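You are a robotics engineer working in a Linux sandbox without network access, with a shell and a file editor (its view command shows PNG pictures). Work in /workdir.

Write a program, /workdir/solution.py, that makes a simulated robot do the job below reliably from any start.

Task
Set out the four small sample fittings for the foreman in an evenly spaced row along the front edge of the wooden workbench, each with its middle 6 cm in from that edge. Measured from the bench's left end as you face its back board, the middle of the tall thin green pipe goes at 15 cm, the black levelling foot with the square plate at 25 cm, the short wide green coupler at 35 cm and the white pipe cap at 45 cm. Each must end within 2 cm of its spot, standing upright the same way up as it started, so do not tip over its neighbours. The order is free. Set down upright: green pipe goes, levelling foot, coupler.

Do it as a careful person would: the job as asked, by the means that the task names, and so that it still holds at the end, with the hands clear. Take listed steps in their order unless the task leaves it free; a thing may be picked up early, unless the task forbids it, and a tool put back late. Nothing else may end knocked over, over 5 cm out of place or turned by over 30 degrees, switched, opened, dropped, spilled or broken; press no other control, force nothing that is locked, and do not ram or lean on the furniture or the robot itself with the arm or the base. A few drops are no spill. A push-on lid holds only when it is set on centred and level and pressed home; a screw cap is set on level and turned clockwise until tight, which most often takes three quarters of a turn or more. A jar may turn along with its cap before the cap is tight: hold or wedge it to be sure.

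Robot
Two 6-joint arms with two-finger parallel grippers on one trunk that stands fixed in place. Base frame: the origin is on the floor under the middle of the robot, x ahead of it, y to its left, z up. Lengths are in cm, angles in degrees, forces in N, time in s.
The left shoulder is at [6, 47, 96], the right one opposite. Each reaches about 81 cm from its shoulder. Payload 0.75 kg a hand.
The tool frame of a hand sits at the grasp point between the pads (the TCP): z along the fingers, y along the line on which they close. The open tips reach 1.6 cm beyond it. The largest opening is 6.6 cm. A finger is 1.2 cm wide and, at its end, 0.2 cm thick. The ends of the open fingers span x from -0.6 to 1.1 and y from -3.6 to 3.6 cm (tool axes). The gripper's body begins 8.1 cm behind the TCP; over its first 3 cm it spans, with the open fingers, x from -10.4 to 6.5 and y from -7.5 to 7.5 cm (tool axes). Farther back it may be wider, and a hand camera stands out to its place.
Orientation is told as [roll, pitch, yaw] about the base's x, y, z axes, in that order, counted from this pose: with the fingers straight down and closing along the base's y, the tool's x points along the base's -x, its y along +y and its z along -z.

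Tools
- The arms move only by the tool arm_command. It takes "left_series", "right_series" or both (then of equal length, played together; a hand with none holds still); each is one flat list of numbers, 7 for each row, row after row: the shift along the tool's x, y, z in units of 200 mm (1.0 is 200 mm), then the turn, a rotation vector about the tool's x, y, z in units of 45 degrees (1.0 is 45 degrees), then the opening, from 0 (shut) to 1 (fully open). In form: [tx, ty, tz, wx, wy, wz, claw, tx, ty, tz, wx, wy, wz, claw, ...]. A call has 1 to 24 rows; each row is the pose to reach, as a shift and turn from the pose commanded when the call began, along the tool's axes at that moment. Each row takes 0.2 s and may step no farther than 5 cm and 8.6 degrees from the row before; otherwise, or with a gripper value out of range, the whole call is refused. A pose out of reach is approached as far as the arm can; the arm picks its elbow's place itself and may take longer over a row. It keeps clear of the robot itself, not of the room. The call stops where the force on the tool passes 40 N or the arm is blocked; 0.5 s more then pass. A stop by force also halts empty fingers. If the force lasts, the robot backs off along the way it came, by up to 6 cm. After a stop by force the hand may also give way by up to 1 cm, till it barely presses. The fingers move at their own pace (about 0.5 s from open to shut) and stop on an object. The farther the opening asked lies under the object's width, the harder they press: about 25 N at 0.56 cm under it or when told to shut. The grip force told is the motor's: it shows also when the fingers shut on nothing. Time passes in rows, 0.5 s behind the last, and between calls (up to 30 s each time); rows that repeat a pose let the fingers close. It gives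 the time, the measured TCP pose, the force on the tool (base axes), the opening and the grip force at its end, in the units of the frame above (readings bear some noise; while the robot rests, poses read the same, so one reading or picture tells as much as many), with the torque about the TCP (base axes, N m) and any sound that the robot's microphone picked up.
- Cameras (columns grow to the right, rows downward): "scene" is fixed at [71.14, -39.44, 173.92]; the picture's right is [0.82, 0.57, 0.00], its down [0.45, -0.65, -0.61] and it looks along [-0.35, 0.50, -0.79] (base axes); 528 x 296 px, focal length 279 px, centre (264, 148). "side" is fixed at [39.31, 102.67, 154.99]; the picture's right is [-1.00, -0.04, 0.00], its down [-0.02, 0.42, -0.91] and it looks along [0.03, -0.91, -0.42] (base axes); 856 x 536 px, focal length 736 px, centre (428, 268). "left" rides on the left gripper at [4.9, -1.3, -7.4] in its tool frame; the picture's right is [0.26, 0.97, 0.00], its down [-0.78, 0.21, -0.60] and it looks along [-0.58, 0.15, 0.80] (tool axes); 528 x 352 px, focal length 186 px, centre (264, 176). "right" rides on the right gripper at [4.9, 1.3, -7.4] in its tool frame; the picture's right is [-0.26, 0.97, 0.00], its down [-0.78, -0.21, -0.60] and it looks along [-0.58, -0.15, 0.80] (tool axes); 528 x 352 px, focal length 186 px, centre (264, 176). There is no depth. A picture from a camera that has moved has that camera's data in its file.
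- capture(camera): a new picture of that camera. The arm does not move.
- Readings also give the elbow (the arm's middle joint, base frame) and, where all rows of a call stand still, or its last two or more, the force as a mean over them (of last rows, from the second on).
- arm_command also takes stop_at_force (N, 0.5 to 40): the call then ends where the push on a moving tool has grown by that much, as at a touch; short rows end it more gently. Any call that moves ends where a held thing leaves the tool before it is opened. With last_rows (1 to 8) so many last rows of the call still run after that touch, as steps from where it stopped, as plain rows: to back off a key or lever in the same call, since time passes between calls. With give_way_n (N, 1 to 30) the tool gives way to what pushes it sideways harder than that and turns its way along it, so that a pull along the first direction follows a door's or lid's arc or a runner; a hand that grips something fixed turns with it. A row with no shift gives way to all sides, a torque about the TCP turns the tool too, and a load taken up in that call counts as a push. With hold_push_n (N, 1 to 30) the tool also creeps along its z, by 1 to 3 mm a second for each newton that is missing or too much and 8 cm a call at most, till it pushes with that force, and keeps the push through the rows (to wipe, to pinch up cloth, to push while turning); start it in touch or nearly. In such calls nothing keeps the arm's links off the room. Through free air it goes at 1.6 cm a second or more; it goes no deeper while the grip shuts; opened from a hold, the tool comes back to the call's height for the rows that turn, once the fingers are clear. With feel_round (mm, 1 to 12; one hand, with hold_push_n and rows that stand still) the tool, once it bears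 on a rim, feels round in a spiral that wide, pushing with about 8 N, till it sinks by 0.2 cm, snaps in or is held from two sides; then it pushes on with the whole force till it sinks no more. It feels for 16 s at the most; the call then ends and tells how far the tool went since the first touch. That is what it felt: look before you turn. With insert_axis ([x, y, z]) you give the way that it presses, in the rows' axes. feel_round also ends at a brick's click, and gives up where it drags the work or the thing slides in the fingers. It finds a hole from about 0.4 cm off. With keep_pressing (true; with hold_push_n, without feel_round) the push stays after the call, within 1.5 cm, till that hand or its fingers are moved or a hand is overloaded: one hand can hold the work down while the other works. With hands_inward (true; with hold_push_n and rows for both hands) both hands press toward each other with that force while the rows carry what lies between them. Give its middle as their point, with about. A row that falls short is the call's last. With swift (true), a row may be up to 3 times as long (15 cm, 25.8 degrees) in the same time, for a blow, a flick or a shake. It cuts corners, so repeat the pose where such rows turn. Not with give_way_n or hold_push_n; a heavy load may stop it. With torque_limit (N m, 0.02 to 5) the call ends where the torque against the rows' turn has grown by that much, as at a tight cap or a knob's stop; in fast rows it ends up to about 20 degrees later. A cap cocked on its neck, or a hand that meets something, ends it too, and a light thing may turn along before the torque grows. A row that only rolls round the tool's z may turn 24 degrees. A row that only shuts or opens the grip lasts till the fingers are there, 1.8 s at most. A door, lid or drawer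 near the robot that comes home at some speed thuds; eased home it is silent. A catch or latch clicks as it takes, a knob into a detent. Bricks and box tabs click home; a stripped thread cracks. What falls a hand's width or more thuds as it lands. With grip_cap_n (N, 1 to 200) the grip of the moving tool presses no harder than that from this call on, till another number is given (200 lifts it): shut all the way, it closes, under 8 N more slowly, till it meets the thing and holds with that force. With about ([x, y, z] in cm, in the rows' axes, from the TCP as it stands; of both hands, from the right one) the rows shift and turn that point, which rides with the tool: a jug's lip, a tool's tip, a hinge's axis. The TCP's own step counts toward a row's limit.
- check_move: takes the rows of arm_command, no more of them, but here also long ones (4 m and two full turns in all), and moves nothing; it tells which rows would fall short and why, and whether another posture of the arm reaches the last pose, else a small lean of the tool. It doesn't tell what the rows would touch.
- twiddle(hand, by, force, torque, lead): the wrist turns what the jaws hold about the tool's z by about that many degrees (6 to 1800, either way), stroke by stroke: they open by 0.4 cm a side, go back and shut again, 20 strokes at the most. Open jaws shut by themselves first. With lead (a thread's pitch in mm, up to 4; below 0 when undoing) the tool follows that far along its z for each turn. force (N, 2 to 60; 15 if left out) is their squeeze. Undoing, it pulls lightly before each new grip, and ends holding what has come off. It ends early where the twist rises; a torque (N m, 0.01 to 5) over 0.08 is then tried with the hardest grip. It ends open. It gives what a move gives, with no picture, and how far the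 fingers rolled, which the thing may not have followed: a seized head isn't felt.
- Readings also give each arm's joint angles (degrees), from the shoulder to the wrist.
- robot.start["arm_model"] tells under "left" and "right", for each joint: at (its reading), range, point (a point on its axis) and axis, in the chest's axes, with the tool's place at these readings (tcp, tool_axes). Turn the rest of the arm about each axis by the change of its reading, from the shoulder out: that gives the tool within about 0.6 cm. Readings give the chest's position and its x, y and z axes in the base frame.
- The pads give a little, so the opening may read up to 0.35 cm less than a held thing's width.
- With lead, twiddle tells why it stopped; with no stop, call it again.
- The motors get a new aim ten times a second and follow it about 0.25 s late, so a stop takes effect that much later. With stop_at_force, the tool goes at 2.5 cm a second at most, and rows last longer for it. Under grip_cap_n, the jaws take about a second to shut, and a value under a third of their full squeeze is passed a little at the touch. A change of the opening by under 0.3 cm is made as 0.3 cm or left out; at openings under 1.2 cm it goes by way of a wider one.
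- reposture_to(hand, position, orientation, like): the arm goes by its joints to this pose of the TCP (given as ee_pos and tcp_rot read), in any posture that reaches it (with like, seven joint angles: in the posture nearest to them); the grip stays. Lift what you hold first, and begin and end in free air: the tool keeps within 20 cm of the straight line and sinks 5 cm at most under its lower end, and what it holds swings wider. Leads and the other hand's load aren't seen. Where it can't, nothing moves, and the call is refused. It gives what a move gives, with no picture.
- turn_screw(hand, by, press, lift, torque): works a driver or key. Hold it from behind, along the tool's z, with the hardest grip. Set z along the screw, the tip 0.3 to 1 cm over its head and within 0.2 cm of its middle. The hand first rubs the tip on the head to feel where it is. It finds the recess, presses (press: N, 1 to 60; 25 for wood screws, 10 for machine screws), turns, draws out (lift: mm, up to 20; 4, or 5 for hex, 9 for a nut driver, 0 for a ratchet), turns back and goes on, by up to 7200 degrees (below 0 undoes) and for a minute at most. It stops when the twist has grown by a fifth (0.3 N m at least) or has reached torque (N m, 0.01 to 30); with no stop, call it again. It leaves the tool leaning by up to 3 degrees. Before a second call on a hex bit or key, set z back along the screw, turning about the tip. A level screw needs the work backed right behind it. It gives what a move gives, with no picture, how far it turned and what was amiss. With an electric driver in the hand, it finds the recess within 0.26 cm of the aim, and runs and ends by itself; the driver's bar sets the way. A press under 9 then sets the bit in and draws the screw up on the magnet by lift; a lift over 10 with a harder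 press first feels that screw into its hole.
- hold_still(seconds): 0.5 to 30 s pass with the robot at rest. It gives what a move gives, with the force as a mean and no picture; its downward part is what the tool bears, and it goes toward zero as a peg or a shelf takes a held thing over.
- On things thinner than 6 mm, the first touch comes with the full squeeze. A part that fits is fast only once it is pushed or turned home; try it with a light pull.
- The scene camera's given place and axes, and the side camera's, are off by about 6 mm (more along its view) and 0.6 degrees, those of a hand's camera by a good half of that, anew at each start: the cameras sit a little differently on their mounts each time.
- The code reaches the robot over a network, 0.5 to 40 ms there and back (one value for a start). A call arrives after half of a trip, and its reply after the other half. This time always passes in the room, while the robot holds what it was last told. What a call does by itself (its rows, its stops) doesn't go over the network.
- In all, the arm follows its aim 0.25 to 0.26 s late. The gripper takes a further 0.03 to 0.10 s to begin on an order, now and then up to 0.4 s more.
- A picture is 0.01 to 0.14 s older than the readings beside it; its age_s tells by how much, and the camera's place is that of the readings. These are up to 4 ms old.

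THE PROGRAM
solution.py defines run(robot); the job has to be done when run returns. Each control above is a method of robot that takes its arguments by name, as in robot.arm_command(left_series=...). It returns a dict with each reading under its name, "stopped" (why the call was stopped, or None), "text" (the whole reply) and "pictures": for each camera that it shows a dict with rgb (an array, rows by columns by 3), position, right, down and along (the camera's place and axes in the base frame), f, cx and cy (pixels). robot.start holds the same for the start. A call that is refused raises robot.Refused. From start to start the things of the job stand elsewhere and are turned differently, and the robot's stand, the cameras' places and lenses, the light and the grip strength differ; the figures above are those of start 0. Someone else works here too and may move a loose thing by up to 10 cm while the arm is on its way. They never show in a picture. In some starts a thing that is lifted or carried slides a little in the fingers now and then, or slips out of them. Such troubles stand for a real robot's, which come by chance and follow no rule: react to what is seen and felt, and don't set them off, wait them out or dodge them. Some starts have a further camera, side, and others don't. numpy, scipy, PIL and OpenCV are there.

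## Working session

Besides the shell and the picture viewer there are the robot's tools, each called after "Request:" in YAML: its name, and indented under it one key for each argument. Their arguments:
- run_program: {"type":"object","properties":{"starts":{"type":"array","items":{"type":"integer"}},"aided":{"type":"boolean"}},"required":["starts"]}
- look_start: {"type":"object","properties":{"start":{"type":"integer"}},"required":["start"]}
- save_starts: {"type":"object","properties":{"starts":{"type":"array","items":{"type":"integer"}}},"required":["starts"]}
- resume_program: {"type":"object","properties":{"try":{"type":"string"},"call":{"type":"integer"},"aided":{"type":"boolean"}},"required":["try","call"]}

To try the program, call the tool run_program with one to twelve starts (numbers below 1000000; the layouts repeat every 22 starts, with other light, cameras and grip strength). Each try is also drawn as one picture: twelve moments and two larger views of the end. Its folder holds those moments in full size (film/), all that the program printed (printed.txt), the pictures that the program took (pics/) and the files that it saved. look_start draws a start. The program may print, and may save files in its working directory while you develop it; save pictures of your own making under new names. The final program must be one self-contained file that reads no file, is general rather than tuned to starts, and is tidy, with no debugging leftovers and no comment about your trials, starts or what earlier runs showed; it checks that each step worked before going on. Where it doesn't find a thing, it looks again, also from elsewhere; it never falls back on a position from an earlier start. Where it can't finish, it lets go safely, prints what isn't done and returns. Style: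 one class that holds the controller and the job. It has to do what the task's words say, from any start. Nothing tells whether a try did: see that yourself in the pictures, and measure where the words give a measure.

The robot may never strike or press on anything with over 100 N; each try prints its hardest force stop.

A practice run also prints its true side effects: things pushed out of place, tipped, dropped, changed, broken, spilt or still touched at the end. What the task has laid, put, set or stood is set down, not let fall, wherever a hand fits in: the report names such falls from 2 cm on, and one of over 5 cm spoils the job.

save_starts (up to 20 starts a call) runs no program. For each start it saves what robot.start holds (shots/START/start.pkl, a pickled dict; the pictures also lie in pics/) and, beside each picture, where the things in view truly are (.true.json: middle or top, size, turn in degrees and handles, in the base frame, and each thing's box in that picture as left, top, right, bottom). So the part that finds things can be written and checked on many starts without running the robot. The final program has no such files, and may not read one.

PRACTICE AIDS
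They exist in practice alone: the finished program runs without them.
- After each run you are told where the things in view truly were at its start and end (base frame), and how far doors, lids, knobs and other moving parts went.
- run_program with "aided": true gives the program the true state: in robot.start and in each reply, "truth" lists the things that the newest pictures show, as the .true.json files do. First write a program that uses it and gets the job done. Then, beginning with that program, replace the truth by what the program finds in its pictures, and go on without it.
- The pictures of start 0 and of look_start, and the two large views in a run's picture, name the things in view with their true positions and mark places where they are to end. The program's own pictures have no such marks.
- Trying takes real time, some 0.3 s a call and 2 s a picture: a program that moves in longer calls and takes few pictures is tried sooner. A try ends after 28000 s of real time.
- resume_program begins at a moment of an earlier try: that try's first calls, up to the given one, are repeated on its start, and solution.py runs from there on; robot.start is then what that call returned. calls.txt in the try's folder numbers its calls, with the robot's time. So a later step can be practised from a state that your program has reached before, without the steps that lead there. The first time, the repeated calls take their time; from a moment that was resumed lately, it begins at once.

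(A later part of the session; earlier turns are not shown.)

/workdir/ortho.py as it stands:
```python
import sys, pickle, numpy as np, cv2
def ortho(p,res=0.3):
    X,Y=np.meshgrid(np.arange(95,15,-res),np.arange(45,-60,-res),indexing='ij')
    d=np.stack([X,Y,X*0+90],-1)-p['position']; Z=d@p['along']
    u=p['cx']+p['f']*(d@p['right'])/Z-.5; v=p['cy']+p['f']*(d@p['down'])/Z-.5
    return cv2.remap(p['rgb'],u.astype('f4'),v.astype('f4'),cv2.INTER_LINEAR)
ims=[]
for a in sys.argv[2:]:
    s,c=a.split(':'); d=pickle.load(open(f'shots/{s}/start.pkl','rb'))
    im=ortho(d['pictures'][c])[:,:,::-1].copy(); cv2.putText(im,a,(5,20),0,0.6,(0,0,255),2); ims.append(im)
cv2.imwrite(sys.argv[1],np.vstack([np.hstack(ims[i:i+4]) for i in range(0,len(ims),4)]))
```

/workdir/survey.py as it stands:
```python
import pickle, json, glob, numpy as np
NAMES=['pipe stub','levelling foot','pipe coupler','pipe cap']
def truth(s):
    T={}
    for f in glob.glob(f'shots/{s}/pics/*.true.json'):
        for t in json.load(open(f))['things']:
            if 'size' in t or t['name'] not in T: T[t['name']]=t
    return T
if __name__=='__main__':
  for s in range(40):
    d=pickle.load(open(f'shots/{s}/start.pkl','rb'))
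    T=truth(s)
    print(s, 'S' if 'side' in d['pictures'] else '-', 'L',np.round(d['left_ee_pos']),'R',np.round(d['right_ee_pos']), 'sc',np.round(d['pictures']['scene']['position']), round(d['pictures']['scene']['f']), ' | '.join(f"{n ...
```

```bash
mkdir -p /workdir/src; cd /workdir; cat > src/a_vision.py <<'E'
"""Sets four sample fittings out in a row along the front edge of a workbench.

Lengths are in cm and angles in degrees. The fixed cameras map the bench and the
fittings; the hand's camera places the tool in that map before it takes or sets
anything. All are fitted the same way: model outlines are drawn onto colour edges.
"""
from types import SimpleNamespace

import cv2
import numpy as np
from scipy.spatial.transform import Rotation

UP = np.array([0.0, 0.0, 1.0])
FINGERS_DOWN = np.diag([-1.0, 1.0, -1.0])
BENCH_HEIGHT = 90.0
FULL_OPENING = 6.6
ROW_INSET = 6.0


# ---------------------------------------------------------------- geometry

def pose(t, R=np.eye(3)):
    return SimpleNamespace(t=np.array(t, float), R=np.array(R, float))


def place(frame, points):
    return np.asarray(points) @ frame.R.T + frame.t


def compose(a, b):
    return pose(place(a, b.t), a.R @ b.R)


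def inverse(a):
    return pose(-a.R.T @ a.t, a.R.T)


def turn(vector):
    return Rotation.from_rotvec(vector, degrees=True).as_matrix()


def turn_vector(R):
    return Rotation.from_matrix(R).as_rotvec(degrees=True)


def heading(v):
    return np.degrees(np.arctan2(v[1], v[0]))


def ramp(value, zero, one):
    return np.clip((value - zero) / (one - zero), 0, 1)


def grid(xs, ys):
    return np.stack(np.meshgrid(xs, ys, indexing="ij"), -1).reshape(-1, 2)


def lathe(*rings, sides=24):
    """Corners of a convex turned solid, from its (radius, height) rings."""
    a = np.arange(sides) * 2 * np.pi / sides
    return np.vstack([np.c_[r * np.cos(a), r * np.sin(a), np.full(sides, z)] for r, z in rings])


def box(xs, ys, zs):
    return np.array([[x, y, z] for x in xs for y in ys for z in zs], float)


# ---------------------------------------------------------------- models

# along: place in the row; waist: radius where the fingers take it; outline: (radius, height) rings.
FITTINGS = {
    "green pipe": SimpleNamespace(
        along=15.0, colour="green", radius=1.2, waist=1.2, height=9.0,
        outline=[(1.2, 0.0), (1.2, 3.0), (1.2, 6.0), (1.2, 9.0)],
        parts=[lathe((1.2, 0.0), (1.2, 9.0))]),
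    "levelling foot": SimpleNamespace(
        along=25.0, colour="black", radius=4.25, waist=2.5, height=7.5,
        outline=[(3.0, 0.3), (0.7, 3.5), (2.5, 7.5)],
        parts=[box((-3, 3), (-3, 3), (0, 0.3)), lathe((0.7, 0.3), (0.7, 6.7), sides=12),
               lathe((2.5, 6.7), (2.5, 7.5))]),
    "green coupler": SimpleNamespace(
        along=35.0, colour="green", radius=1.75, waist=1.75, height=4.2,
        outline=[(1.75, 0.0), (1.75, 2.1), (1.75, 4.2)],
        parts=[lathe((1.75, 0.0), (1.75, 4.2))]),
    "pipe cap": SimpleNamespace(
        along=45.0, colour="white", radius=2.6, waist=2.6, height=3.6,
        outline=[(2.6, 0.0), (2.6, 1.5), (2.6, 2.9)],
        parts=[lathe((2.6, 0.0), (2.6, 2.9), (1.9, 3.6))]),
}

# Standard deviations (x, y, z, turns about x, y, z) by which a fit may move a thing.
FIXED = (1e-3,) * 6
FIXED_CAMERA = (0.6, 0.6, 0.6, 0.5, 0.5, 0.5)
FREE_ON_BENCH = (5.0, 5.0, 1e-3, 1e-3, 1e-3, 20.0)


def body(name, t, R=np.eye(3)):
    """A fitting with the middle of its base at t."""
    return SimpleNamespace(**vars(pose(t, R)), **vars(FITTINGS[name]), name=name)


# ---------------------------------------------------------------- pictures

def project(view, points):
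    """Pixels and depths of points."""
    c = (points - view.t) @ view.R
    return view.centre + view.f * c[..., :2] / np.maximum(c[..., 2:], 0.3), c[..., 2]


def sample(image, pixels, outside=np.nan):
    shape = pixels.shape[:-1]
    flat = np.clip(pixels.reshape(-1, 2), -1e4, 1e4).astype(np.float32)
    padded = np.resize(flat, (-(-len(flat) // 1024) or 1, 1024, 2))
    values = cv2.remap(image, padded, None, cv2.INTER_LINEAR, borderValue=(outside,) * 4)
    return values.reshape(-1, *image.shape[2:])[:len(flat)].reshape(shape + image.shape[2:])


def make_view(picture, camera):
    """A picture with its colours told relative to the wood's, so that light and cast drop out."""
    rgb = cv2.GaussianBlur(picture["rgb"].astype(np.float32), (0, 0), 0.6) + 4
    view = SimpleNamespace(**vars(camera), f=picture["f"],
                           centre=np.array([picture["cx"], picture["cy"]]) - 0.5,
                           cover=np.full(rgb.shape[:2], 1e3, np.float32))
    spots = grid(np.arange(30, 75, 1.0), np.arange(-55, 30, 1.0))
    seen = sample(rgb, project(view, np.c_[spots, np.full(len(spots), BENCH_HEIGHT)])[0])
    seen = seen[(seen[:, 0] > 90) & (seen[:, 1] > 1.04 * seen[:, 2]) & (seen[:, 0] > 0.97 * seen[:, 1])
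                & (seen[:, 2] > 0.4 * seen[:, 0])]
    if len(seen) < 30:
        seen = np.array([[215.0, 186.0, 143.0]])
    wood = np.median(seen[seen[:, 0] >= np.percentile(seen[:, 0], 35)], axis=0)
    view.rgb = (rgb / wood).astype(np.float32)
    r, g, b = np.moveaxis(view.rgb, -1, 0)
    pale = np.clip(259 / wood[2], 1.15, 1.4) - 1
    woody = (ramp(g / r, 1.25, 1.12) * ramp(g / r, 0.72, 0.82) * ramp(b / r, 1.35, 1.15))
    view.colours = {
        "green": ramp(g / r, 1.2, 1.6) * ramp(g / b, 0.85, 1.05),
        "black": ramp(r, 0.65, 0.38) * ramp(g / r, 1.6, 1.35) * ramp(g / r, 0.6, 0.8),
        "white": (ramp(b / r, 1 + 0.15 * pale, 1 + 0.7 * pale) * ramp(g, 0.5, 0.75)
                  * ramp(g / r, 1.5, 1.3) * ramp(g / r, 0.85, 0.95) * ramp(b / g, 1.65, 1.45)),
        "wood": woody * ramp(r, 0.35, 1.0),
    }
    view.colours = {name: image.astype(np.float32) for name, image in view.colours.items()}
    return view


def draw_cover(view, cover, solid, margin):
    """Enters a convex solid in a depth picture of what hides the bench."""
    pixels, depth = project(view, solid)
    if depth.max() > 0.5:
        hull = cv2.convexHull(np.clip(pixels, -1e4, 1e4).round().astype(np.int32))
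        mask = np.zeros(cover.shape, np.uint8)
        cv2.fillConvexPoly(mask, hull, 1)
        cv2.polylines(mask, [hull], True, 1, 2 * int(np.ceil(margin)) + 1)
        np.minimum(cover, max(depth.mean(), 0), out=cover, where=mask > 0)


def hidden(view, cover, points):
    pixels, depth = project(view, points)
    return (depth < 1) | (sample(cover, pixels, 0) < depth)


def cover_with(view, things):
    cover = view.cover.copy()
    for thing in things:
        for part in thing.parts:
            draw_cover(view, cover, place(thing, part), 1)
    return cover


def outline(view, thing):
    """Points of a thing's silhouette, in its own axes, and their outward normals in the picture."""
    if thing.colour == "wood":
        steps = np.arange(0.5, 75, 0.75)[:, None]
        points = np.vstack([steps * [0, -1, 0], steps[steps[:, 0] < 55] * [1, 0, 0]])
        along = np.where(points[:, :1] == 0, [0, -0.1, 0], [-0.1, 0, 0])
        d = project(view, place(thing, points + along))[0] - project(view, place(thing, points))[0]
        return points, np.c_[-d[:, 1], d[:, 0]] / np.linalg.norm(d, axis=1, keepdims=True).clip(1e-6)
    pixels = [np.clip(project(view, place(thing, part))[0], -1e4, 1e4).astype(np.float32)
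              for part in thing.parts]
    hulls = [cv2.convexHull(p, returnPoints=False)[:, 0] for p in pixels]
    points, normals = [], []
    for part, uv, hull in zip(thing.parts, pixels, hulls):
        ring = np.r_[hull, hull[0]]
        sides = np.diff(uv[ring], axis=0)
        run = np.r_[0, np.cumsum(np.linalg.norm(sides, axis=1))]
        at = np.linspace(0, run[-1], int(np.clip(run[-1] / 2, 16, 80)), endpoint=False)
        side = np.searchsorted(run, at, side="right").clip(1, len(sides)) - 1
        own = np.c_[tuple(np.interp(at, run, c) for c in part[ring].T)]
        out = np.c_[sides[side, 1], -sides[side, 0]] / np.diff(run)[side, None].clip(1e-6)
        free = np.ones(len(own), bool)
        for other, other_hull in zip(pixels, hulls):
            if other is not uv:
                probes = project(view, place(thing, own))[0] + 1.5 * out
                free &= [cv2.pointPolygonTest(other[other_hull], tuple(p), False) < 0 for p in probes]
        points.append(own[free])
        normals.append(out[free])
    return np.vstack(points), np.vstack(normals)


def find_edges(view, cover, thing, reach):
    """Looks up to reach pixels across the thing's outline for the edge of its colour."""
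    points, normals = outline(view, thing)
    total = len(points)
    shown = ~hidden(view, cover, place(thing, points))
    points, normals = points[shown], normals[shown]
    offsets = np.arange(-reach - 2, reach + 2.1, 0.5)
    start = project(view, place(thing, points))[0]
    line = start[:, None] + offsets[:, None] * normals[:, None]
    rgb, colour = sample(view.rgb, line), sample(view.colours[thing.colour], line)
    contrast = np.nan_to_num(np.linalg.norm(rgb[:, 6:-2] - rgb[:, 2:-6], axis=2))
    fall = np.nan_to_num(colour[:, :-8] - colour[:, 8:])
    offsets = offsets[4:-4]
    best = np.argmax(contrast * fall.clip(0, 0.6) * np.exp(-0.5 * (offsets / reach) ** 2), axis=1)
    rows = np.arange(len(points))
    found = (fall[rows, best] > 0.22) & (contrast[rows, best] > 0.06)
    near = np.abs(offsets - offsets[best, None]) <= 1.5
    weight = (contrast - 0.6 * contrast[rows, best, None]).clip(0) * near + 1e-9
    shift = (weight * offsets).sum(1) / weight.sum(1)
    return SimpleNamespace(view=view, thing=thing, points=points[found], normals=normals[found],
                           pixels=(start + shift[:, None] * normals)[found],
                           shown=len(points) / max(total, 1), count=len(points),
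                           hits=int(np.sum(found & (np.abs(shift) < 1.5))))


def fit(views, things, slack, reaches):
    """Moves cameras and things till the outlines lie on the edges, and returns the last edges.

    slack holds (camera or thing, deviations) for each that may move; reaches are
    the widths of the search in pixels, round by round.
    """
    index = {id(item): slice(6 * i, 6 * i + 6) for i, (item, _) in enumerate(slack)}
    priors = [pose(item.t, item.R) for item, _ in slack]
    stiffness = 1 / np.concatenate([sigma for _, sigma in slack]) ** 2
    covers = [[cover_with(view, [o for o in things if o is not thing and o.colour != "wood"])
               for thing in things] for view in views]
    for reach in (*reaches, None):
        edges = [find_edges(view, cover, thing, reach or 3)
                 for view, row in zip(views, covers) for thing, cover in zip(things, row)]
        if reach is None:
            return edges
        for _ in range(3):
            drift = np.concatenate([np.r_[item.t - prior.t, turn_vector(item.R @ prior.R.T)]
                                    for (item, _), prior in zip(slack, priors)])
            normal, pull = np.diag(stiffness), -stiffness * drift
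            for e in edges:
                world = place(e.thing, e.points)
                pixels, depth = project(e.view, world)
                miss = np.sum((pixels - e.pixels) * e.normals, axis=1)
                lean = np.sum((pixels - e.view.centre) * e.normals, axis=1)
                slope = np.c_[e.normals * e.view.f, -lean] / depth[:, None] @ e.view.R.T
                J = np.zeros((len(world), len(stiffness)))
                for item, sign in ((e.thing, 1), (e.view, -1)):
                    if id(item) in index:
                        J[:, index[id(item)]] = sign * np.c_[slope, np.radians(np.cross(world - item.t, slope))]
                weight = min(1.0, 25 / max(len(world), 1)) / (1 + (miss / (0.25 * reach)) ** 2)
                normal += J.T @ (weight[:, None] * J)
                pull -= J.T @ (weight * miss)
            step = np.linalg.solve(normal, pull)
            for item, _ in slack:
                change = step[index[id(item)]]
                item.t, item.R = item.t + change[:3], turn(change[3:]) @ item.R


def support(edges, thing):
    """The share of a thing's visible outline that lies on edges, and how much of it is visible."""
    own = [e for e in edges if e.thing is thing]
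    return sum(e.hits for e in own) / max(sum(e.count for e in own), 1), sum(e.shown for e in own)


def match(view, cover, name, spots, level):
    """For a fitting stood on each spot: how well its colour fills its outline, and the share seen."""
    shape = FITTINGS[name]
    base = np.c_[spots, np.full(len(spots), level)]
    away = (base - view.t) * [1, 1, 0]
    away /= np.linalg.norm(away, axis=1, keepdims=True).clip(1e-6)
    axes = np.stack([away, np.cross(UP, away), np.broadcast_to(UP, away.shape)], 1)
    (low, _), (high, top) = shape.outline[0], shape.outline[-1]
    inner = [(k * r * np.cos(a), k * r * np.sin(a), z) for r, z in shape.outline
             for k, a in ((0.65, 1.57), (0.65, -1.57), (0.6, 3.14), (0.5, 2.3), (0.5, -2.3))]
    outer = [((r + 0.8) * np.cos(a), (r + 0.8) * np.sin(a), z)
             for r, z, middle in ((shape.radius, 0, np.pi), (high + 0.3, top, 0))
             for a in middle + np.linspace(-1.57, 1.57, 7)]
    outer += [(0, side * (shape.radius + 0.8), z) for _, z in shape.outline[1:-1] for side in (-1, 1)]
    means, shares = [], []
    for template in (inner, outer):
        points = base[:, None] + np.array(template) @ axes
        shown = ~hidden(view, cover, points)
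        colour = sample(view.colours[shape.colour], project(view, points)[0], 0)
        means.append((colour * shown).sum(1) / shown.sum(1).clip(1))
        shares.append(shown.mean(1))
    return means[0] - means[1], np.minimum(*shares)


def find_corner(view):
    """The bench's front left corner: where the innermost long edges of the bright wood meet."""
    cell = 0.3
    xs, ys = np.arange(15, 85, cell), np.arange(-60, 55, cell)
    spots = np.c_[grid(xs, ys), np.full(len(xs) * len(ys), BENCH_HEIGHT)]
    best = None
    for yaw in np.arange(-12, 12.1, 1.0):
        frame = pose([0, 0, 0], turn(yaw * UP))
        points = place(frame, spots)
        wood = sample(view.colours["wood"], project(view, points)[0])
        wood[hidden(view, view.cover, points)] = np.nan
        wood = wood.reshape(len(xs), len(ys))
        front = np.nan_to_num(ramp(wood[3:] - wood[:-3], 0.15, 0.35) * (wood[3:] > 0.6))
        left = np.nan_to_num(ramp(wood[:, :-3] - wood[:, 3:], 0.15, 0.35) * (wood[:, :-3] > 0.6))
        sharpness = np.sum(front.sum(1) ** 3) + np.sum(left.sum(0) ** 3)
        if best is None or sharpness > best[0]:
            best = sharpness, frame, front, left, wood
    _, frame, front, left, wood = best
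    lengths = front.sum(1)
    i = np.flatnonzero(lengths >= 0.6 * lengths.max())[-1]
    i = max(i - 3, 0) + np.argmax(lengths[max(i - 3, 0):i + 1])
    lengths = left[i:].sum(0)
    j = np.flatnonzero(lengths >= 0.6 * lengths.max())[0]
    j += np.argmax(lengths[j:j + 4])
    if min(front[i].sum(), lengths[j]) * cell < 10:
        return None
    corner = place(frame, [xs[i] + 1.5 * cell, ys[j] + 1.5 * cell, BENCH_HEIGHT])
    return SimpleNamespace(**vars(pose(corner, frame.R)), colour="wood")
E
cat > tv.py <<'E'
import sys, pickle, time, numpy as np, cv2
sys.path.insert(0,'src')
from a_vision import *
from survey import truth
np.set_printoptions(precision=2,suppress=True,linewidth=200)
def cam(p): return pose(p['position'],np.array([p['right'],p['down'],p['along']]).T)
for s in range(60):
    d=pickle.load(open(f'shots/{s}/start.pkl','rb')); out=[]
    for c in ('scene','side'):
        v=make_view(d['pictures'][c],cam(d['pictures'][c])); t=time.time()
        b=find_corner(v)
        if b is None: out.append('None'); continue
        t0=b.t.copy()
        e=fit([v],[b],[(v,FIXED_CAMERA),(b,FREE_ON_BENCH)],(4,3,2))
        out.append(f'{t0[:2]} {b.t[:2]} {turn_vector(b.R)[2]:5.1f} sup {support(e,b)[0]:.2f}')
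    print(s,*out,sep=' | ')
print(time.time()-t)
E
python3 tv.py
```

```text
0 | [40.65 28.35] [40.6  28.83]  -0.4 sup 0.91 | [40.05 30.45] [40.14 30.8 ]  -0.2 sup 1.00
1 | [35.42  9.43] [35.15  9.54]  -0.5 sup 0.98 | [35.85  9.75] [35.35 10.06]  -0.1 sup 0.89
2 | [34.95 13.95] [34.53 14.28]   0.4 sup 0.97 | [34.95 15.75] [35.04 15.72]  -0.2 sup 0.91
3 | [34.95 15.75] [35.  15.8]  -0.2 sup 0.94 | [35.54 16.33] [35.62 15.87]  -0.5 sup 0.92
4 | [32.07 10.31] [32.13 10.32]   0.6 sup 0.97 | [29.85 10.35] [30.14 10.48]  -0.0 sup 1.00
5 | [34.3  13.95] [34.3  14.21]  -0.5 sup 0.99 | [35.85 15.75] [35.89 15.73]  -0.2 sup 0.86
6 | [40.6  20.66] [40.32 21.04]   0.6 sup 0.91 | [40.65 19.65] [40.36 19.86]   0.1 sup 1.00
7 | [34.11 20.56] [33.98 20.57]  -0.5 sup 1.00 | [35.25 20.85] [35.05 21.12]  -0.1 sup 1.00
8 | [36.45 13.95] [35.33 13.6 ]   0.5 sup 0.91 | [35.55 15.15] [35.34 15.21]   0.2 sup 0.99
9 | [31.61 14.9 ] [31.03 15.18]  -0.5 sup 1.00 | [29.55 14.25] [29.62 14.31]   0.1 sup 0.99
10 | [33.45 13.95] [33.64 14.33]  -0.0 sup 1.00 | [34.65 14.55] [35.09 14.66]   0.0 sup 1.00
11 | [34.35 14.55] [34.2  14.63]   0.2 sup 0.99 | [35.25 15.45] [35.18 15.07]   0.2 sup 0.97
12 | [35.09 25.04] [34.49 24.95]  -0.5 sup 1.00 | [34.65 24.75] [34.93 24.83]   0.0 sup 0.86
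13 | [35.85 14.55] [35.72 14.63]   0.3 sup 1.00 | [30.75 14.25] [31.11 14.26]   0.0 sup 0.98
14 | [38.85 29.25] [39.23 29.57]   0.1 sup 0.99 | [40.05 31.65] [40.26 31.67]  -0.1 sup 0.89
15 | [39.98 30.06] [39.72 30.04]  -0.6 sup 0.91 | [39.75 31.05] [40.18 30.64]  -0.1 sup 0.91
16 | [36.75 15.45] [36.36 15.42]   0.4 sup 1.00 | [36.42 15.12] [35.63 15.15]  -0.4 sup 0.93
17 | [30.75 15.45] [30.53 15.56]  -0.1 sup 1.00 | [30.15 14.25] [29.81 14.38]   0.3 sup 0.91
18 | [34.4  14.55] [34.38 14.46]   0.5 sup 1.00 | None
19 | [29.55 10.65] [29.38 10.99]  -0.1 sup 0.97 | None
20 | [29.55 15.75] [29.64 15.57]   0.1 sup 0.98 | [30.15 15.75] [30.35 15.31]   0.1 sup 0.93
21 | [35.25 10.05] [35.18  9.89]   0.2 sup 0.85 | [35.25  9.45] [35.21  9.77]   0.1 sup 0.99
22 | [40.65 28.95] [40.3  29.01]   0.1 sup 0.93 | [40.35 29.55] [40.24 29.58]  -0.2 sup 0.99
23 | [33.75  9.45] [33.72  9.91]  -0.3 sup 0.97 | [34.65  9.75] [34.43  9.8 ]   0.2 sup 0.93
24 | [35.   14.86] [35.05 15.25]   0.7 sup 0.94 | [34.35 15.45] [34.77 15.3 ]  -0.2 sup 0.91
25 | None | [34.65 14.85] [34.81 15.01]   0.1 sup 0.88
26 | [29.55 10.35] [29.68 10.46]  -0.4 sup 0.98 | [29.25  9.75] [29.56 10.17]  -0.2 sup 0.97
27 | [35.5  14.23] [35.6  14.36]  -0.8 sup 1.00 | [35.55 14.55] [35.31 14.74]   0.1 sup 0.92
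28 | [39.45 18.15] [39.66 18.58]  -0.2 sup 0.98 | [39.75 19.65] [39.47 19.48]   0.1 sup 0.97
29 | [37.05 18.75] [36.56 18.66]   0.1 sup 0.97 | [35.25 19.95] [35.44 19.81]   0.1 sup 1.00
30 | [35.55 15.15] [35.38 15.14]   0.4 sup 0.93 | None
31 | [30.45 16.05] [30.26 16.06]  -0.2 sup 1.00 | [30.15 15.45] [30.04 15.51]  -0.1 sup 1.00
32 | [34.95 15.45] [34.54 15.47]   0.2 sup 0.99 | [ 36.15 -28.65] [ 36.04 -28.71]   0.5 sup 0.49
33 | [34.7  14.56] [34.56 14.68]   0.9 sup 1.00 | [35.25 14.55] [34.96 14.76]  -0.0 sup 0.93
34 | [34.05 24.45] [34.15 24.93]  -0.2 sup 0.99 | [35.25 23.55] [34.98 23.89]  -0.1 sup 0.88
35 | [34.95 15.45] [35.   15.34]   0.1 sup 1.00 | [35.55 14.85] [35.39 15.05]   0.3 sup 0.90
36 | [40.65 29.85] [40.79 30.13]  -0.4 sup 1.00 | [40.35 30.15] [40.33 30.16]  -0.0 sup 0.98
37 | [39.75 29.85] [39.54 29.88]   0.3 sup 0.73 | [40.35 29.25] [40.42 29.69]  -0.1 sup 1.00
38 | [34.05 13.35] [34.66 13.85]  -0.2 sup 1.00 | [34.35 14.55] [33.93 14.75]   0.0 sup 1.00
39 | [30.1  14.33] [29.66 14.38]  -0.4 sup 1.00 | [29.85 14.85] [29.81 14.98]   0.2 sup 0.95
40 | [34.05 13.35] [34.28 13.71]  -0.2 sup 0.97 | [34.95 15.15] [34.95 15.14]  -0.1 sup 0.89
41 | [28.5   8.75] [29.21  9.84]   0.4 sup 0.93 | [30.15  9.15] [30.15  9.54]   0.0 sup 0.94
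42 | [31.7  14.81] [31.65 14.97]   0.9 sup 0.99 | [28.95 13.95] [29.25 13.77]   0.2 sup 0.87
43 | [34.05  9.45] [34.1   9.21]  -0.0 sup 0.92 | [35.38  9.77] [35.41  9.74]   0.5 sup 0.99
44 | [40.05 30.75] [39.72 30.62]   0.2 sup 0.90 | [40.65 30.15] [40.3  30.11]   0.4 sup 0.75
45 | [34.35 10.65] [34.24 10.89]  -0.2 sup 0.93 | [34.95 10.95] [34.86 11.06]  -0.0 sup 1.00
46 | [36.15 14.85] [35.65 15.11]   0.4 sup 0.93 | [35.55 14.25] [35.15 14.74]   0.1 sup 0.90
47 | [35.55 14.85] [35.18 14.68]   0.4 sup 0.99 | [34.69 15.16] [34.91 15.03]   0.3 sup 0.97
48 | [28.83  9.85] [28.97  9.96]  -0.9 sup 1.00 | [30.45 10.35] [30.3  10.43]  -0.1 sup 1.00
49 | [36.42 15.12] [35.92 15.12]  -0.5 sup 1.00 | [34.95 14.25] [34.84 14.55]  -0.1 sup 1.00
50 | [40.35 17.55] [40.14 17.88]  -0.4 sup 0.85 | [39.75 20.25] [39.38 20.24]   0.2 sup 0.95
51 | [36.45 20.25] [36.34 20.37]  -0.2 sup 0.99 | [34.35 21.15] [34.62 21.02]   0.2 sup 0.87
52 | [34.05 15.15] [33.96 15.44]   0.3 sup 0.99 | [34.95 15.45] [35.27 15.59]  -0.2 sup 0.87
53 | None | [30.45 14.55] [30.01 14.64]   0.1 sup 0.89
54 | [35.25 15.45] [35.04 15.51]  -0.1 sup 0.99 | [36.75 14.85] [36.03 15.58]  -0.3 sup 0.91
55 | [33.75 13.95] [33.35 14.23]   0.4 sup 1.00 | [31.65 13.35] [31.83 13.11]   0.3 sup 0.97
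56 | [35.25 25.05] [34.95 24.95]   0.4 sup 1.00 | [35.25 24.75] [34.73 24.85]   0.3 sup 0.87
57 | [35.55 13.05] [35.32 13.19]   0.1 sup 1.00 | [36.15 15.45] [36.06 15.42]  -0.2 sup 0.97
58 | [40.65 29.55] [40.75 29.66]  -0.2 sup 0.79 | [40.05 28.95] [39.82 29.43]   0.2 sup 0.95
59 | None | [38.85 30.75] [39.01 30.6 ]   0.4 sup 0.88
0.2010204792022705
```

```bash
cd /workdir; python3 ortho.py v/m1.png 13:side 55:side 32:side 25:scene 53:scene 59:scene 30:side 44:side; python3 - <<'E'
import sys, pickle, numpy as np, cv2
sys.path.insert(0,'src')
from a_vision import *
np.set_printoptions(precision=2,suppress=True,linewidth=200)
def cam(p): return pose(p['position'],np.array([p['right'],p['down'],p['along']]).T)
for s,c,x0 in ((13,'side',35),(55,'side',35),(21,'scene',35),(20,'scene',30),(37,'scene',40)):
    p=pickle.load(open(f'shots/{s}/start.pkl','rb'))['pictures'][c]; v=make_view(p,cam(p))
    xs=np.arange(x0-5,x0+2.1,.33); ys=np.arange(-25,5,.5); g=grid(xs,ys)
    a=sample(v.rgb,project(v,np.c_[g,np.full(len(g),90)])[0]).reshape(len(xs),len(ys),3)
    print(s,c,p['position']); print(np.median(a[...,0],1)); print(np.median(a[...,2],1)); print(np.std(a[...,0],1))
E
```

```text
13 side [ 23.17 107.29 200.51]
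[0.48 0.49 0.63 0.79 0.85 0.81 0.79 0.89 0.87 0.88 0.89 0.85 0.71 0.84 0.85 0.87 0.88 0.89 0.89 0.88 0.85 0.82]
[0.72 0.65 0.63 0.73 0.76 0.71 0.67 0.78 0.77 0.76 0.79 0.77 0.64 0.85 0.85 0.87 0.86 0.86 0.87 0.87 0.83 0.81]
[0.02 0.02 0.06 0.06 0.05 0.03 0.06 0.06 0.05 0.06 0.06 0.06 0.06 0.08 0.08 0.08 0.07 0.07 0.09 0.09 0.09 0.09]
55 side [ 22.05 106.32 200.18]
[0.51 0.51 0.52 0.51 0.58 0.72 0.85 0.86 0.82 0.86 0.89 0.9  0.91 0.91 0.9  0.9  0.88 0.77 0.84 0.85 0.86 0.87]
[0.74 0.75 0.75 0.7  0.64 0.67 0.76 0.75 0.7  0.74 0.79 0.78 0.8  0.81 0.79 0.8  0.82 0.69 0.8  0.84 0.83 0.83]
[0.03 0.03 0.02 0.02 0.03 0.05 0.06 0.05 0.03 0.05 0.05 0.05 0.05 0.06 0.06 0.06 0.06 0.06 0.09 0.08 0.08 0.08]
21 scene [ 13.75  74.45 179.67]
[0.91 0.91 0.91 0.9  0.85 0.83 0.82 0.82 0.82 0.81 0.8  0.78 0.77 0.76 0.69 0.68 0.75 0.87 0.9  0.91 0.91 0.91]
[0.77 0.78 0.77 0.75 0.72 0.67 0.64 0.63 0.64 0.66 0.65 0.65 0.63 0.63 0.56 0.56 0.68 0.83 0.87 0.87 0.88 0.88]
[0.05 0.05 0.05 0.06 0.06 0.06 0.08 0.1  0.1  0.09 0.09 0.09 0.09 0.09 0.07 0.04 0.07 0.08 0.08 0.08 0.07 0.07]
20 scene [ 12.59  59.88 176.98]
[0.83 0.83 0.82 0.82 0.81 0.8  0.78 0.75 0.75 0.74 0.73 0.75 0.7  0.66 0.84 0.93 0.93 0.93 0.94 0.94 0.93 0.93]
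[0.71 0.72 0.7  0.71 0.69 0.69 0.66 0.61 0.62 0.58 0.59 0.64 0.58 0.57 0.82 0.97 0.96 0.95 0.96 0.96 0.95 0.96]
[0.06 0.06 0.05 0.04 0.05 0.06 0.06 0.05 0.06 0.08 0.08 0.07 0.06 0.05 0.04 0.04 0.05 0.05 0.05 0.05 0.05 0.04]
37 scene [ -0.66  80.29 163.04]
[0.56 0.55 0.54 0.55 0.6  0.67 0.67 0.67 0.69 0.73 0.76 0.73 0.67 0.67 0.79 0.93 0.99 0.99 0.99 0.99 0.99 0.99]
[0.41 0.41 0.41 0.4  0.45 0.52 0.53 0.53 0.56 0.63 0.68 0.65 0.59 0.58 0.73 0.92 0.97 0.96 0.97 0.96 0.96 0.96]
[0.14 0.13 0.1  0.08 0.04 0.02 0.03 0.04 0.05 0.03 0.03 0.04 0.06 0.06 0.05 0.06 0.07 0.07 0.07 0.07 0.07 0.07]
```

View /workdir/v/m1.png

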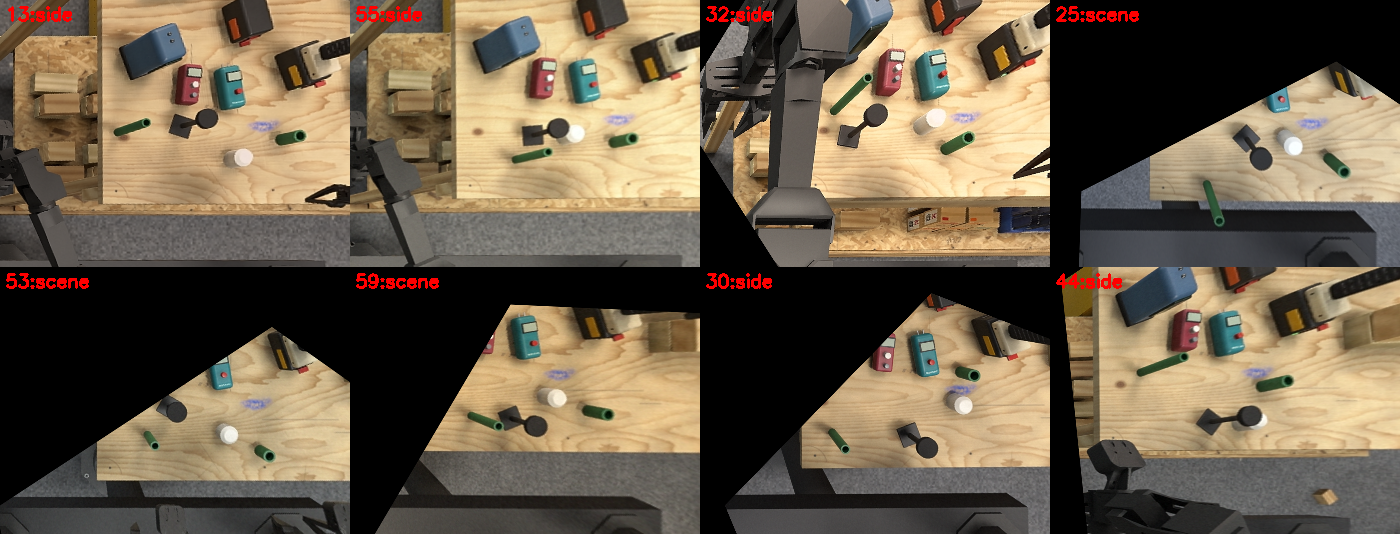

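```bash
cd /workdir; cat > fing.py <<'E'
import sys, pickle, numpy as np, cv2
sys.path.insert(0,'src')
from a_vision import *
np.set_printoptions(precision=2,suppress=True,linewidth=200)
def cam(p): return pose(p['position'],np.array([p['right'],p['down'],p['along']]).T)
def tool(d,h): return pose(d[h+'_ee_pos'],Rotation.from_euler('xyz',d[h+'_tcp_rot'],degrees=True).as_matrix()@FINGERS_DOWN)
ims=[]
for h in ('right','left'):
    M=[];A=[]
    for s in range(60):
        d=pickle.load(open(f'shots/{s}/start.pkl','rb')); p=d['pictures'][h]
        m=compose(inverse(tool(d,h)),cam(p)); M.append(np.r_[m.t,turn_vector(m.R),p['f']]); A.append(p['rgb'])
    print(h,np.mean(M,0),np.std(M,0))
    im=np.median(A,0).astype('u1'); im=(255*(im/255.)**.6).astype('u1')[60:300,110:420,::-1]; im=cv2.resize(im,None,fx=2.5,fy=2.5,interpolation=cv2.INTER_CUBIC)
    v=SimpleNamespace(**vars(m),f=185.5,centre=np.array([263.5,175.5]))
    for sg in (-1,1):
        for P,col in (((.6,3.3,1.6),(0,0,255)),((-.6,3.3,1.6),(0,255,0)),((.6,3.3,0),(0,0,255)),((-.6,3.3,0),(0,255,0)),((-1.1,3.3,-2),(255,0,0)),((-1.5,3.3,-4),(255,0,0))):
            u=(project(v,np.array(P)*[1,sg,1])[0]-[110,60]+.5)*2.5; cv2.circle(im,tuple(map(int,u)),3,col,-1)
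    ims.append(im)
cv2.imwrite('v/m1.png',np.hstack(ims))
E
python3 fing.py
```

```text
right [  4.85   1.29  -7.34 -25.69 -33.36 100.8  185.5 ] [0.07 0.08 0.05 0.07 0.06 0.06 0.  ]
left [  4.86  -1.29  -7.38 -31.16 -23.97  72.44 185.5 ] [0.1  0.09 0.03 0.05 0.06 0.06 0.  ]
```

View /workdir/v/m1.png

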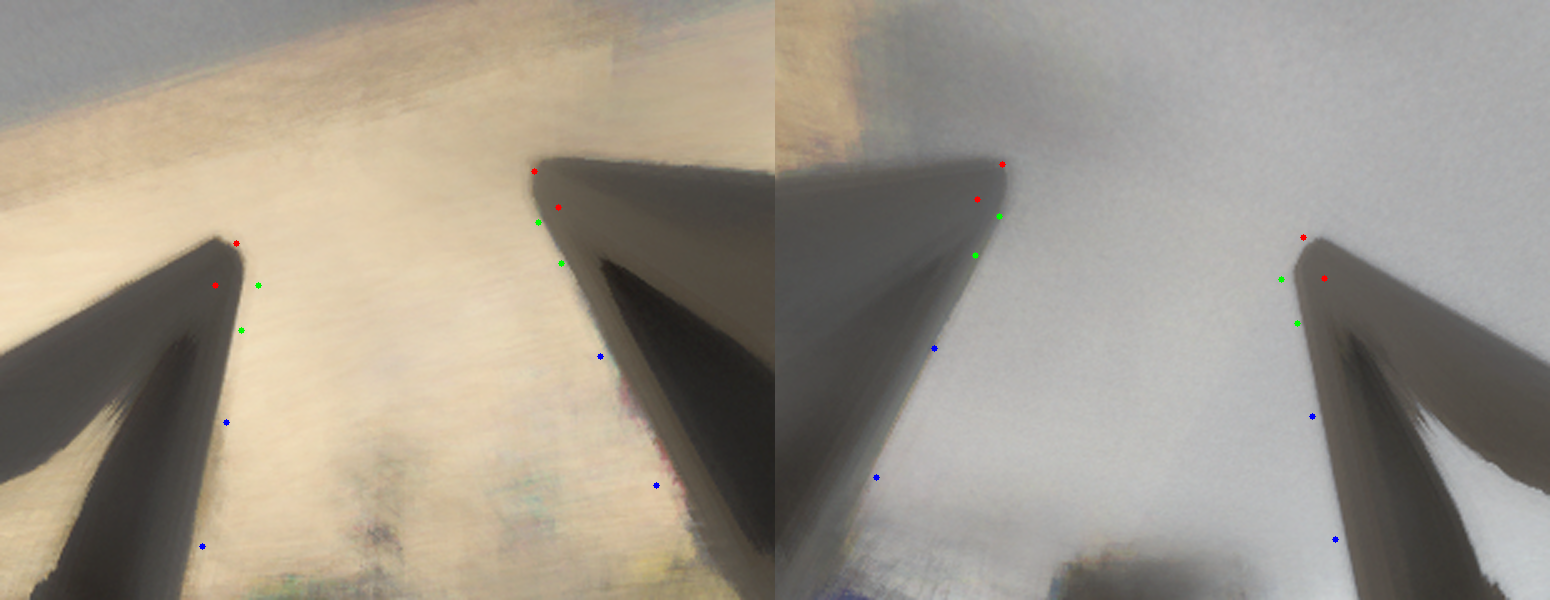

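```bash
cd /workdir; cat > fing2.py <<'E'
import sys, pickle, numpy as np, cv2
sys.path.insert(0,'src')
from a_vision import *
from scipy.optimize import least_squares
np.set_printoptions(precision=2,suppress=True,linewidth=200)
def cam(p): return pose(p['position'],np.array([p['right'],p['down'],p['along']]).T)
def tool(d,h): return pose(d[h+'_ee_pos'],Rotation.from_euler('xyz',d[h+'_tcp_rot'],degrees=True).as_matrix()@FINGERS_DOWN)
def fingers(a):
    f=np.vstack([box((a[0],a[1]),(a[2],a[3]),(1.6,)),box((a[4],2.2),(a[2],a[5]),(-5,))])
    return [f,f*[1,-1,1]]
V=[]
for h in ('right','left'):
    for s in range(60):
        d=pickle.load(open(f'shots/{s}/start.pkl','rb')); p=d['pictures'][h]
        v=make_view(p,cam(p)); m=compose(inverse(tool(d,h)),cam(p)); m.t=np.array([4.86,1.29 if h=='right' else -1.29,-7.36]); v.m=m; v.cover[260:]=0; v.cover[:,:70]=0; v.cover[:,-70:]=0; V.append(v); v.tag=(h,s)
a=np.array([-.1,.7,3.35,3.55,-1.5,7.])
for it in range(5):
    F=SimpleNamespace(**vars(pose([0,0,0])),colour='black',parts=fingers(a)); E=[];D=[];S=[]
    for v in V:
        v.t,v.R=v.m.t.copy(),v.m.R.copy()
        e=fit([v],[F],[(v,(.6,.6,.6,.35,.35,.35))],(25,14,7,3))[0]; E.append(e); D.append(v.t-v.m.t); S.append(support([e],F)[0])
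    D=np.array(D); S=np.array(S)
    print('a',a,'meanR',D[:60].mean(0),'meanL',D[60:].mean(0),'std',D.std(0),'sup',np.percentile(S,[0,5,25,50]))
    mR,mL=D[:60].mean(0),D[60:].mean(0); mm=(mR+mL*[1,-1,1])/2
    for i,v in enumerate(V): v.t=v.t-(mm if i<60 else mm*[1,-1,1])
    def res(a):
        out=[]
        for e in E:
            dist=[]
            for part in fingers(a):
                uv=project(e.view,part)[0]; hl=uv[cv2.convexHull(uv.astype('f4'),returnPoints=False)[:,0]]
                sd=np.roll(hl,-1,0)-hl; n=np.c_[sd[:,1],-sd[:,0]]/np.linalg.norm(sd,axis=1,keepdims=True)
                dist.append((e.pixels@n.T-np.sum(n*hl,1)).max(1))
            out.append(np.min(dist,0))
        return np.concatenate(out)
    r=least_squares(res,a,loss='soft_l1',f_scale=.5,diff_step=1e-3); a=r.x; print(np.median(np.abs(r.fun)))
print([(v.tag,round(s,2)) for v,s in zip(V,S) if s<.8]); print(np.abs(D).max(0))
E
python3 fing2.py
```

```text
a [-0.1   0.7   3.35  3.55 -1.5   7.  ] meanR [ 0.05 -0.02 -0.02] meanL [ 0.11  0.08 -0.05] std [0.3  0.22 0.31] sup [0.47 0.5  0.57 0.62]
0.41832722237745656
a [-0.43  0.69  3.43  3.72 -1.7   6.22] meanR [-0.04 -0.    0.06] meanL [0.01 0.06 0.03] std [0.29 0.22 0.33] sup [0.62 0.69 0.76 0.82]
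0.29490693425157133
a [-0.53  0.69  3.47  3.78 -1.73  6.17] meanR [-0.04  0.    0.04] meanL [ 0.02  0.06 -0.  ] std [0.29 0.22 0.34] sup [0.58 0.69 0.76 0.83]
0.25942475312655233
a [-0.57  0.7   3.5   3.77 -1.75  6.18] meanR [-0.03  0.01  0.03] meanL [ 0.02  0.05 -0.01] std [0.3  0.22 0.34] sup [0.58 0.69 0.76 0.82]
0.24234793908946983
a [-0.59  0.71  3.51  3.75 -1.76  6.18] meanR [-0.03  0.01  0.03] meanL [ 0.03  0.05 -0.02] std [0.3  0.22 0.34] sup [0.58 0.69 0.77 0.82]
0.23292068515068998
[(('right', 0), np.float64(0.73)), (('right', 15), np.float64(0.72)), (('right', 16), np.float64(0.75)), (('right', 22), np.float64(0.64)), (('right', 26), np.float64(0.76)), (('right', 36), np.float64(0.69)), (('right', 39), np.float64(0.71)), (('right', 43), np.float64(0.77)), (('right', 45), np.float64(0.73)), (('right', 49), np.float64(0.76)), (('right', 58), np.float64(0.66)), (('left', 0), np.float64(0.75)), (('left', 3), np.float64(0.76)), (('left', 4), np.float64(0.73)), (('left', 5), np.float64(0.69)), (('left', 6), np.float64(0.78)), (('left', 7), np.float64(0.76)), (('left', 8), np.float64(0.71)), (('left', 10), np.float64(0.72)), (('left', 12), np.float64(0.73)), (('left', 13), np.float64(0.8)), (('left', 15), np.float64(0.77)), (('left', 16), np.float64(0.66)), (('left', 17), np.float64(0.79)), (('left', 22), np.float64(0.74)), (('left', 24), np.float64(0.77)), (('left', 28), np.float64(0.74)), (('left', 30), np.float64(0.58)), (('left', 34), np.float64(0.69)), (('left', 36), np.float64(0.68)), (('left', 38), np.float64(0.79)), (('left', 39), np.float64(0.74)), (('left', 40), np.float64(0.73)), (('left', 41), np.float64(0.8)), (('left', 42), np.float64(0.77)), (('left', 43), np.float64(0.78)), (('left', 44), np.float64(0.74)), (('left', 46), np.float64(0.71)), (('left',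 47), np.float64(0.77)), (('left', 50), np.float64(0.76)), (('left', 54), np.float64(0.79)), (('left', 56), np.float64(0.8)), (('left', 58), np.float64(0.72))]
[0.79 0.62 0.92]
```

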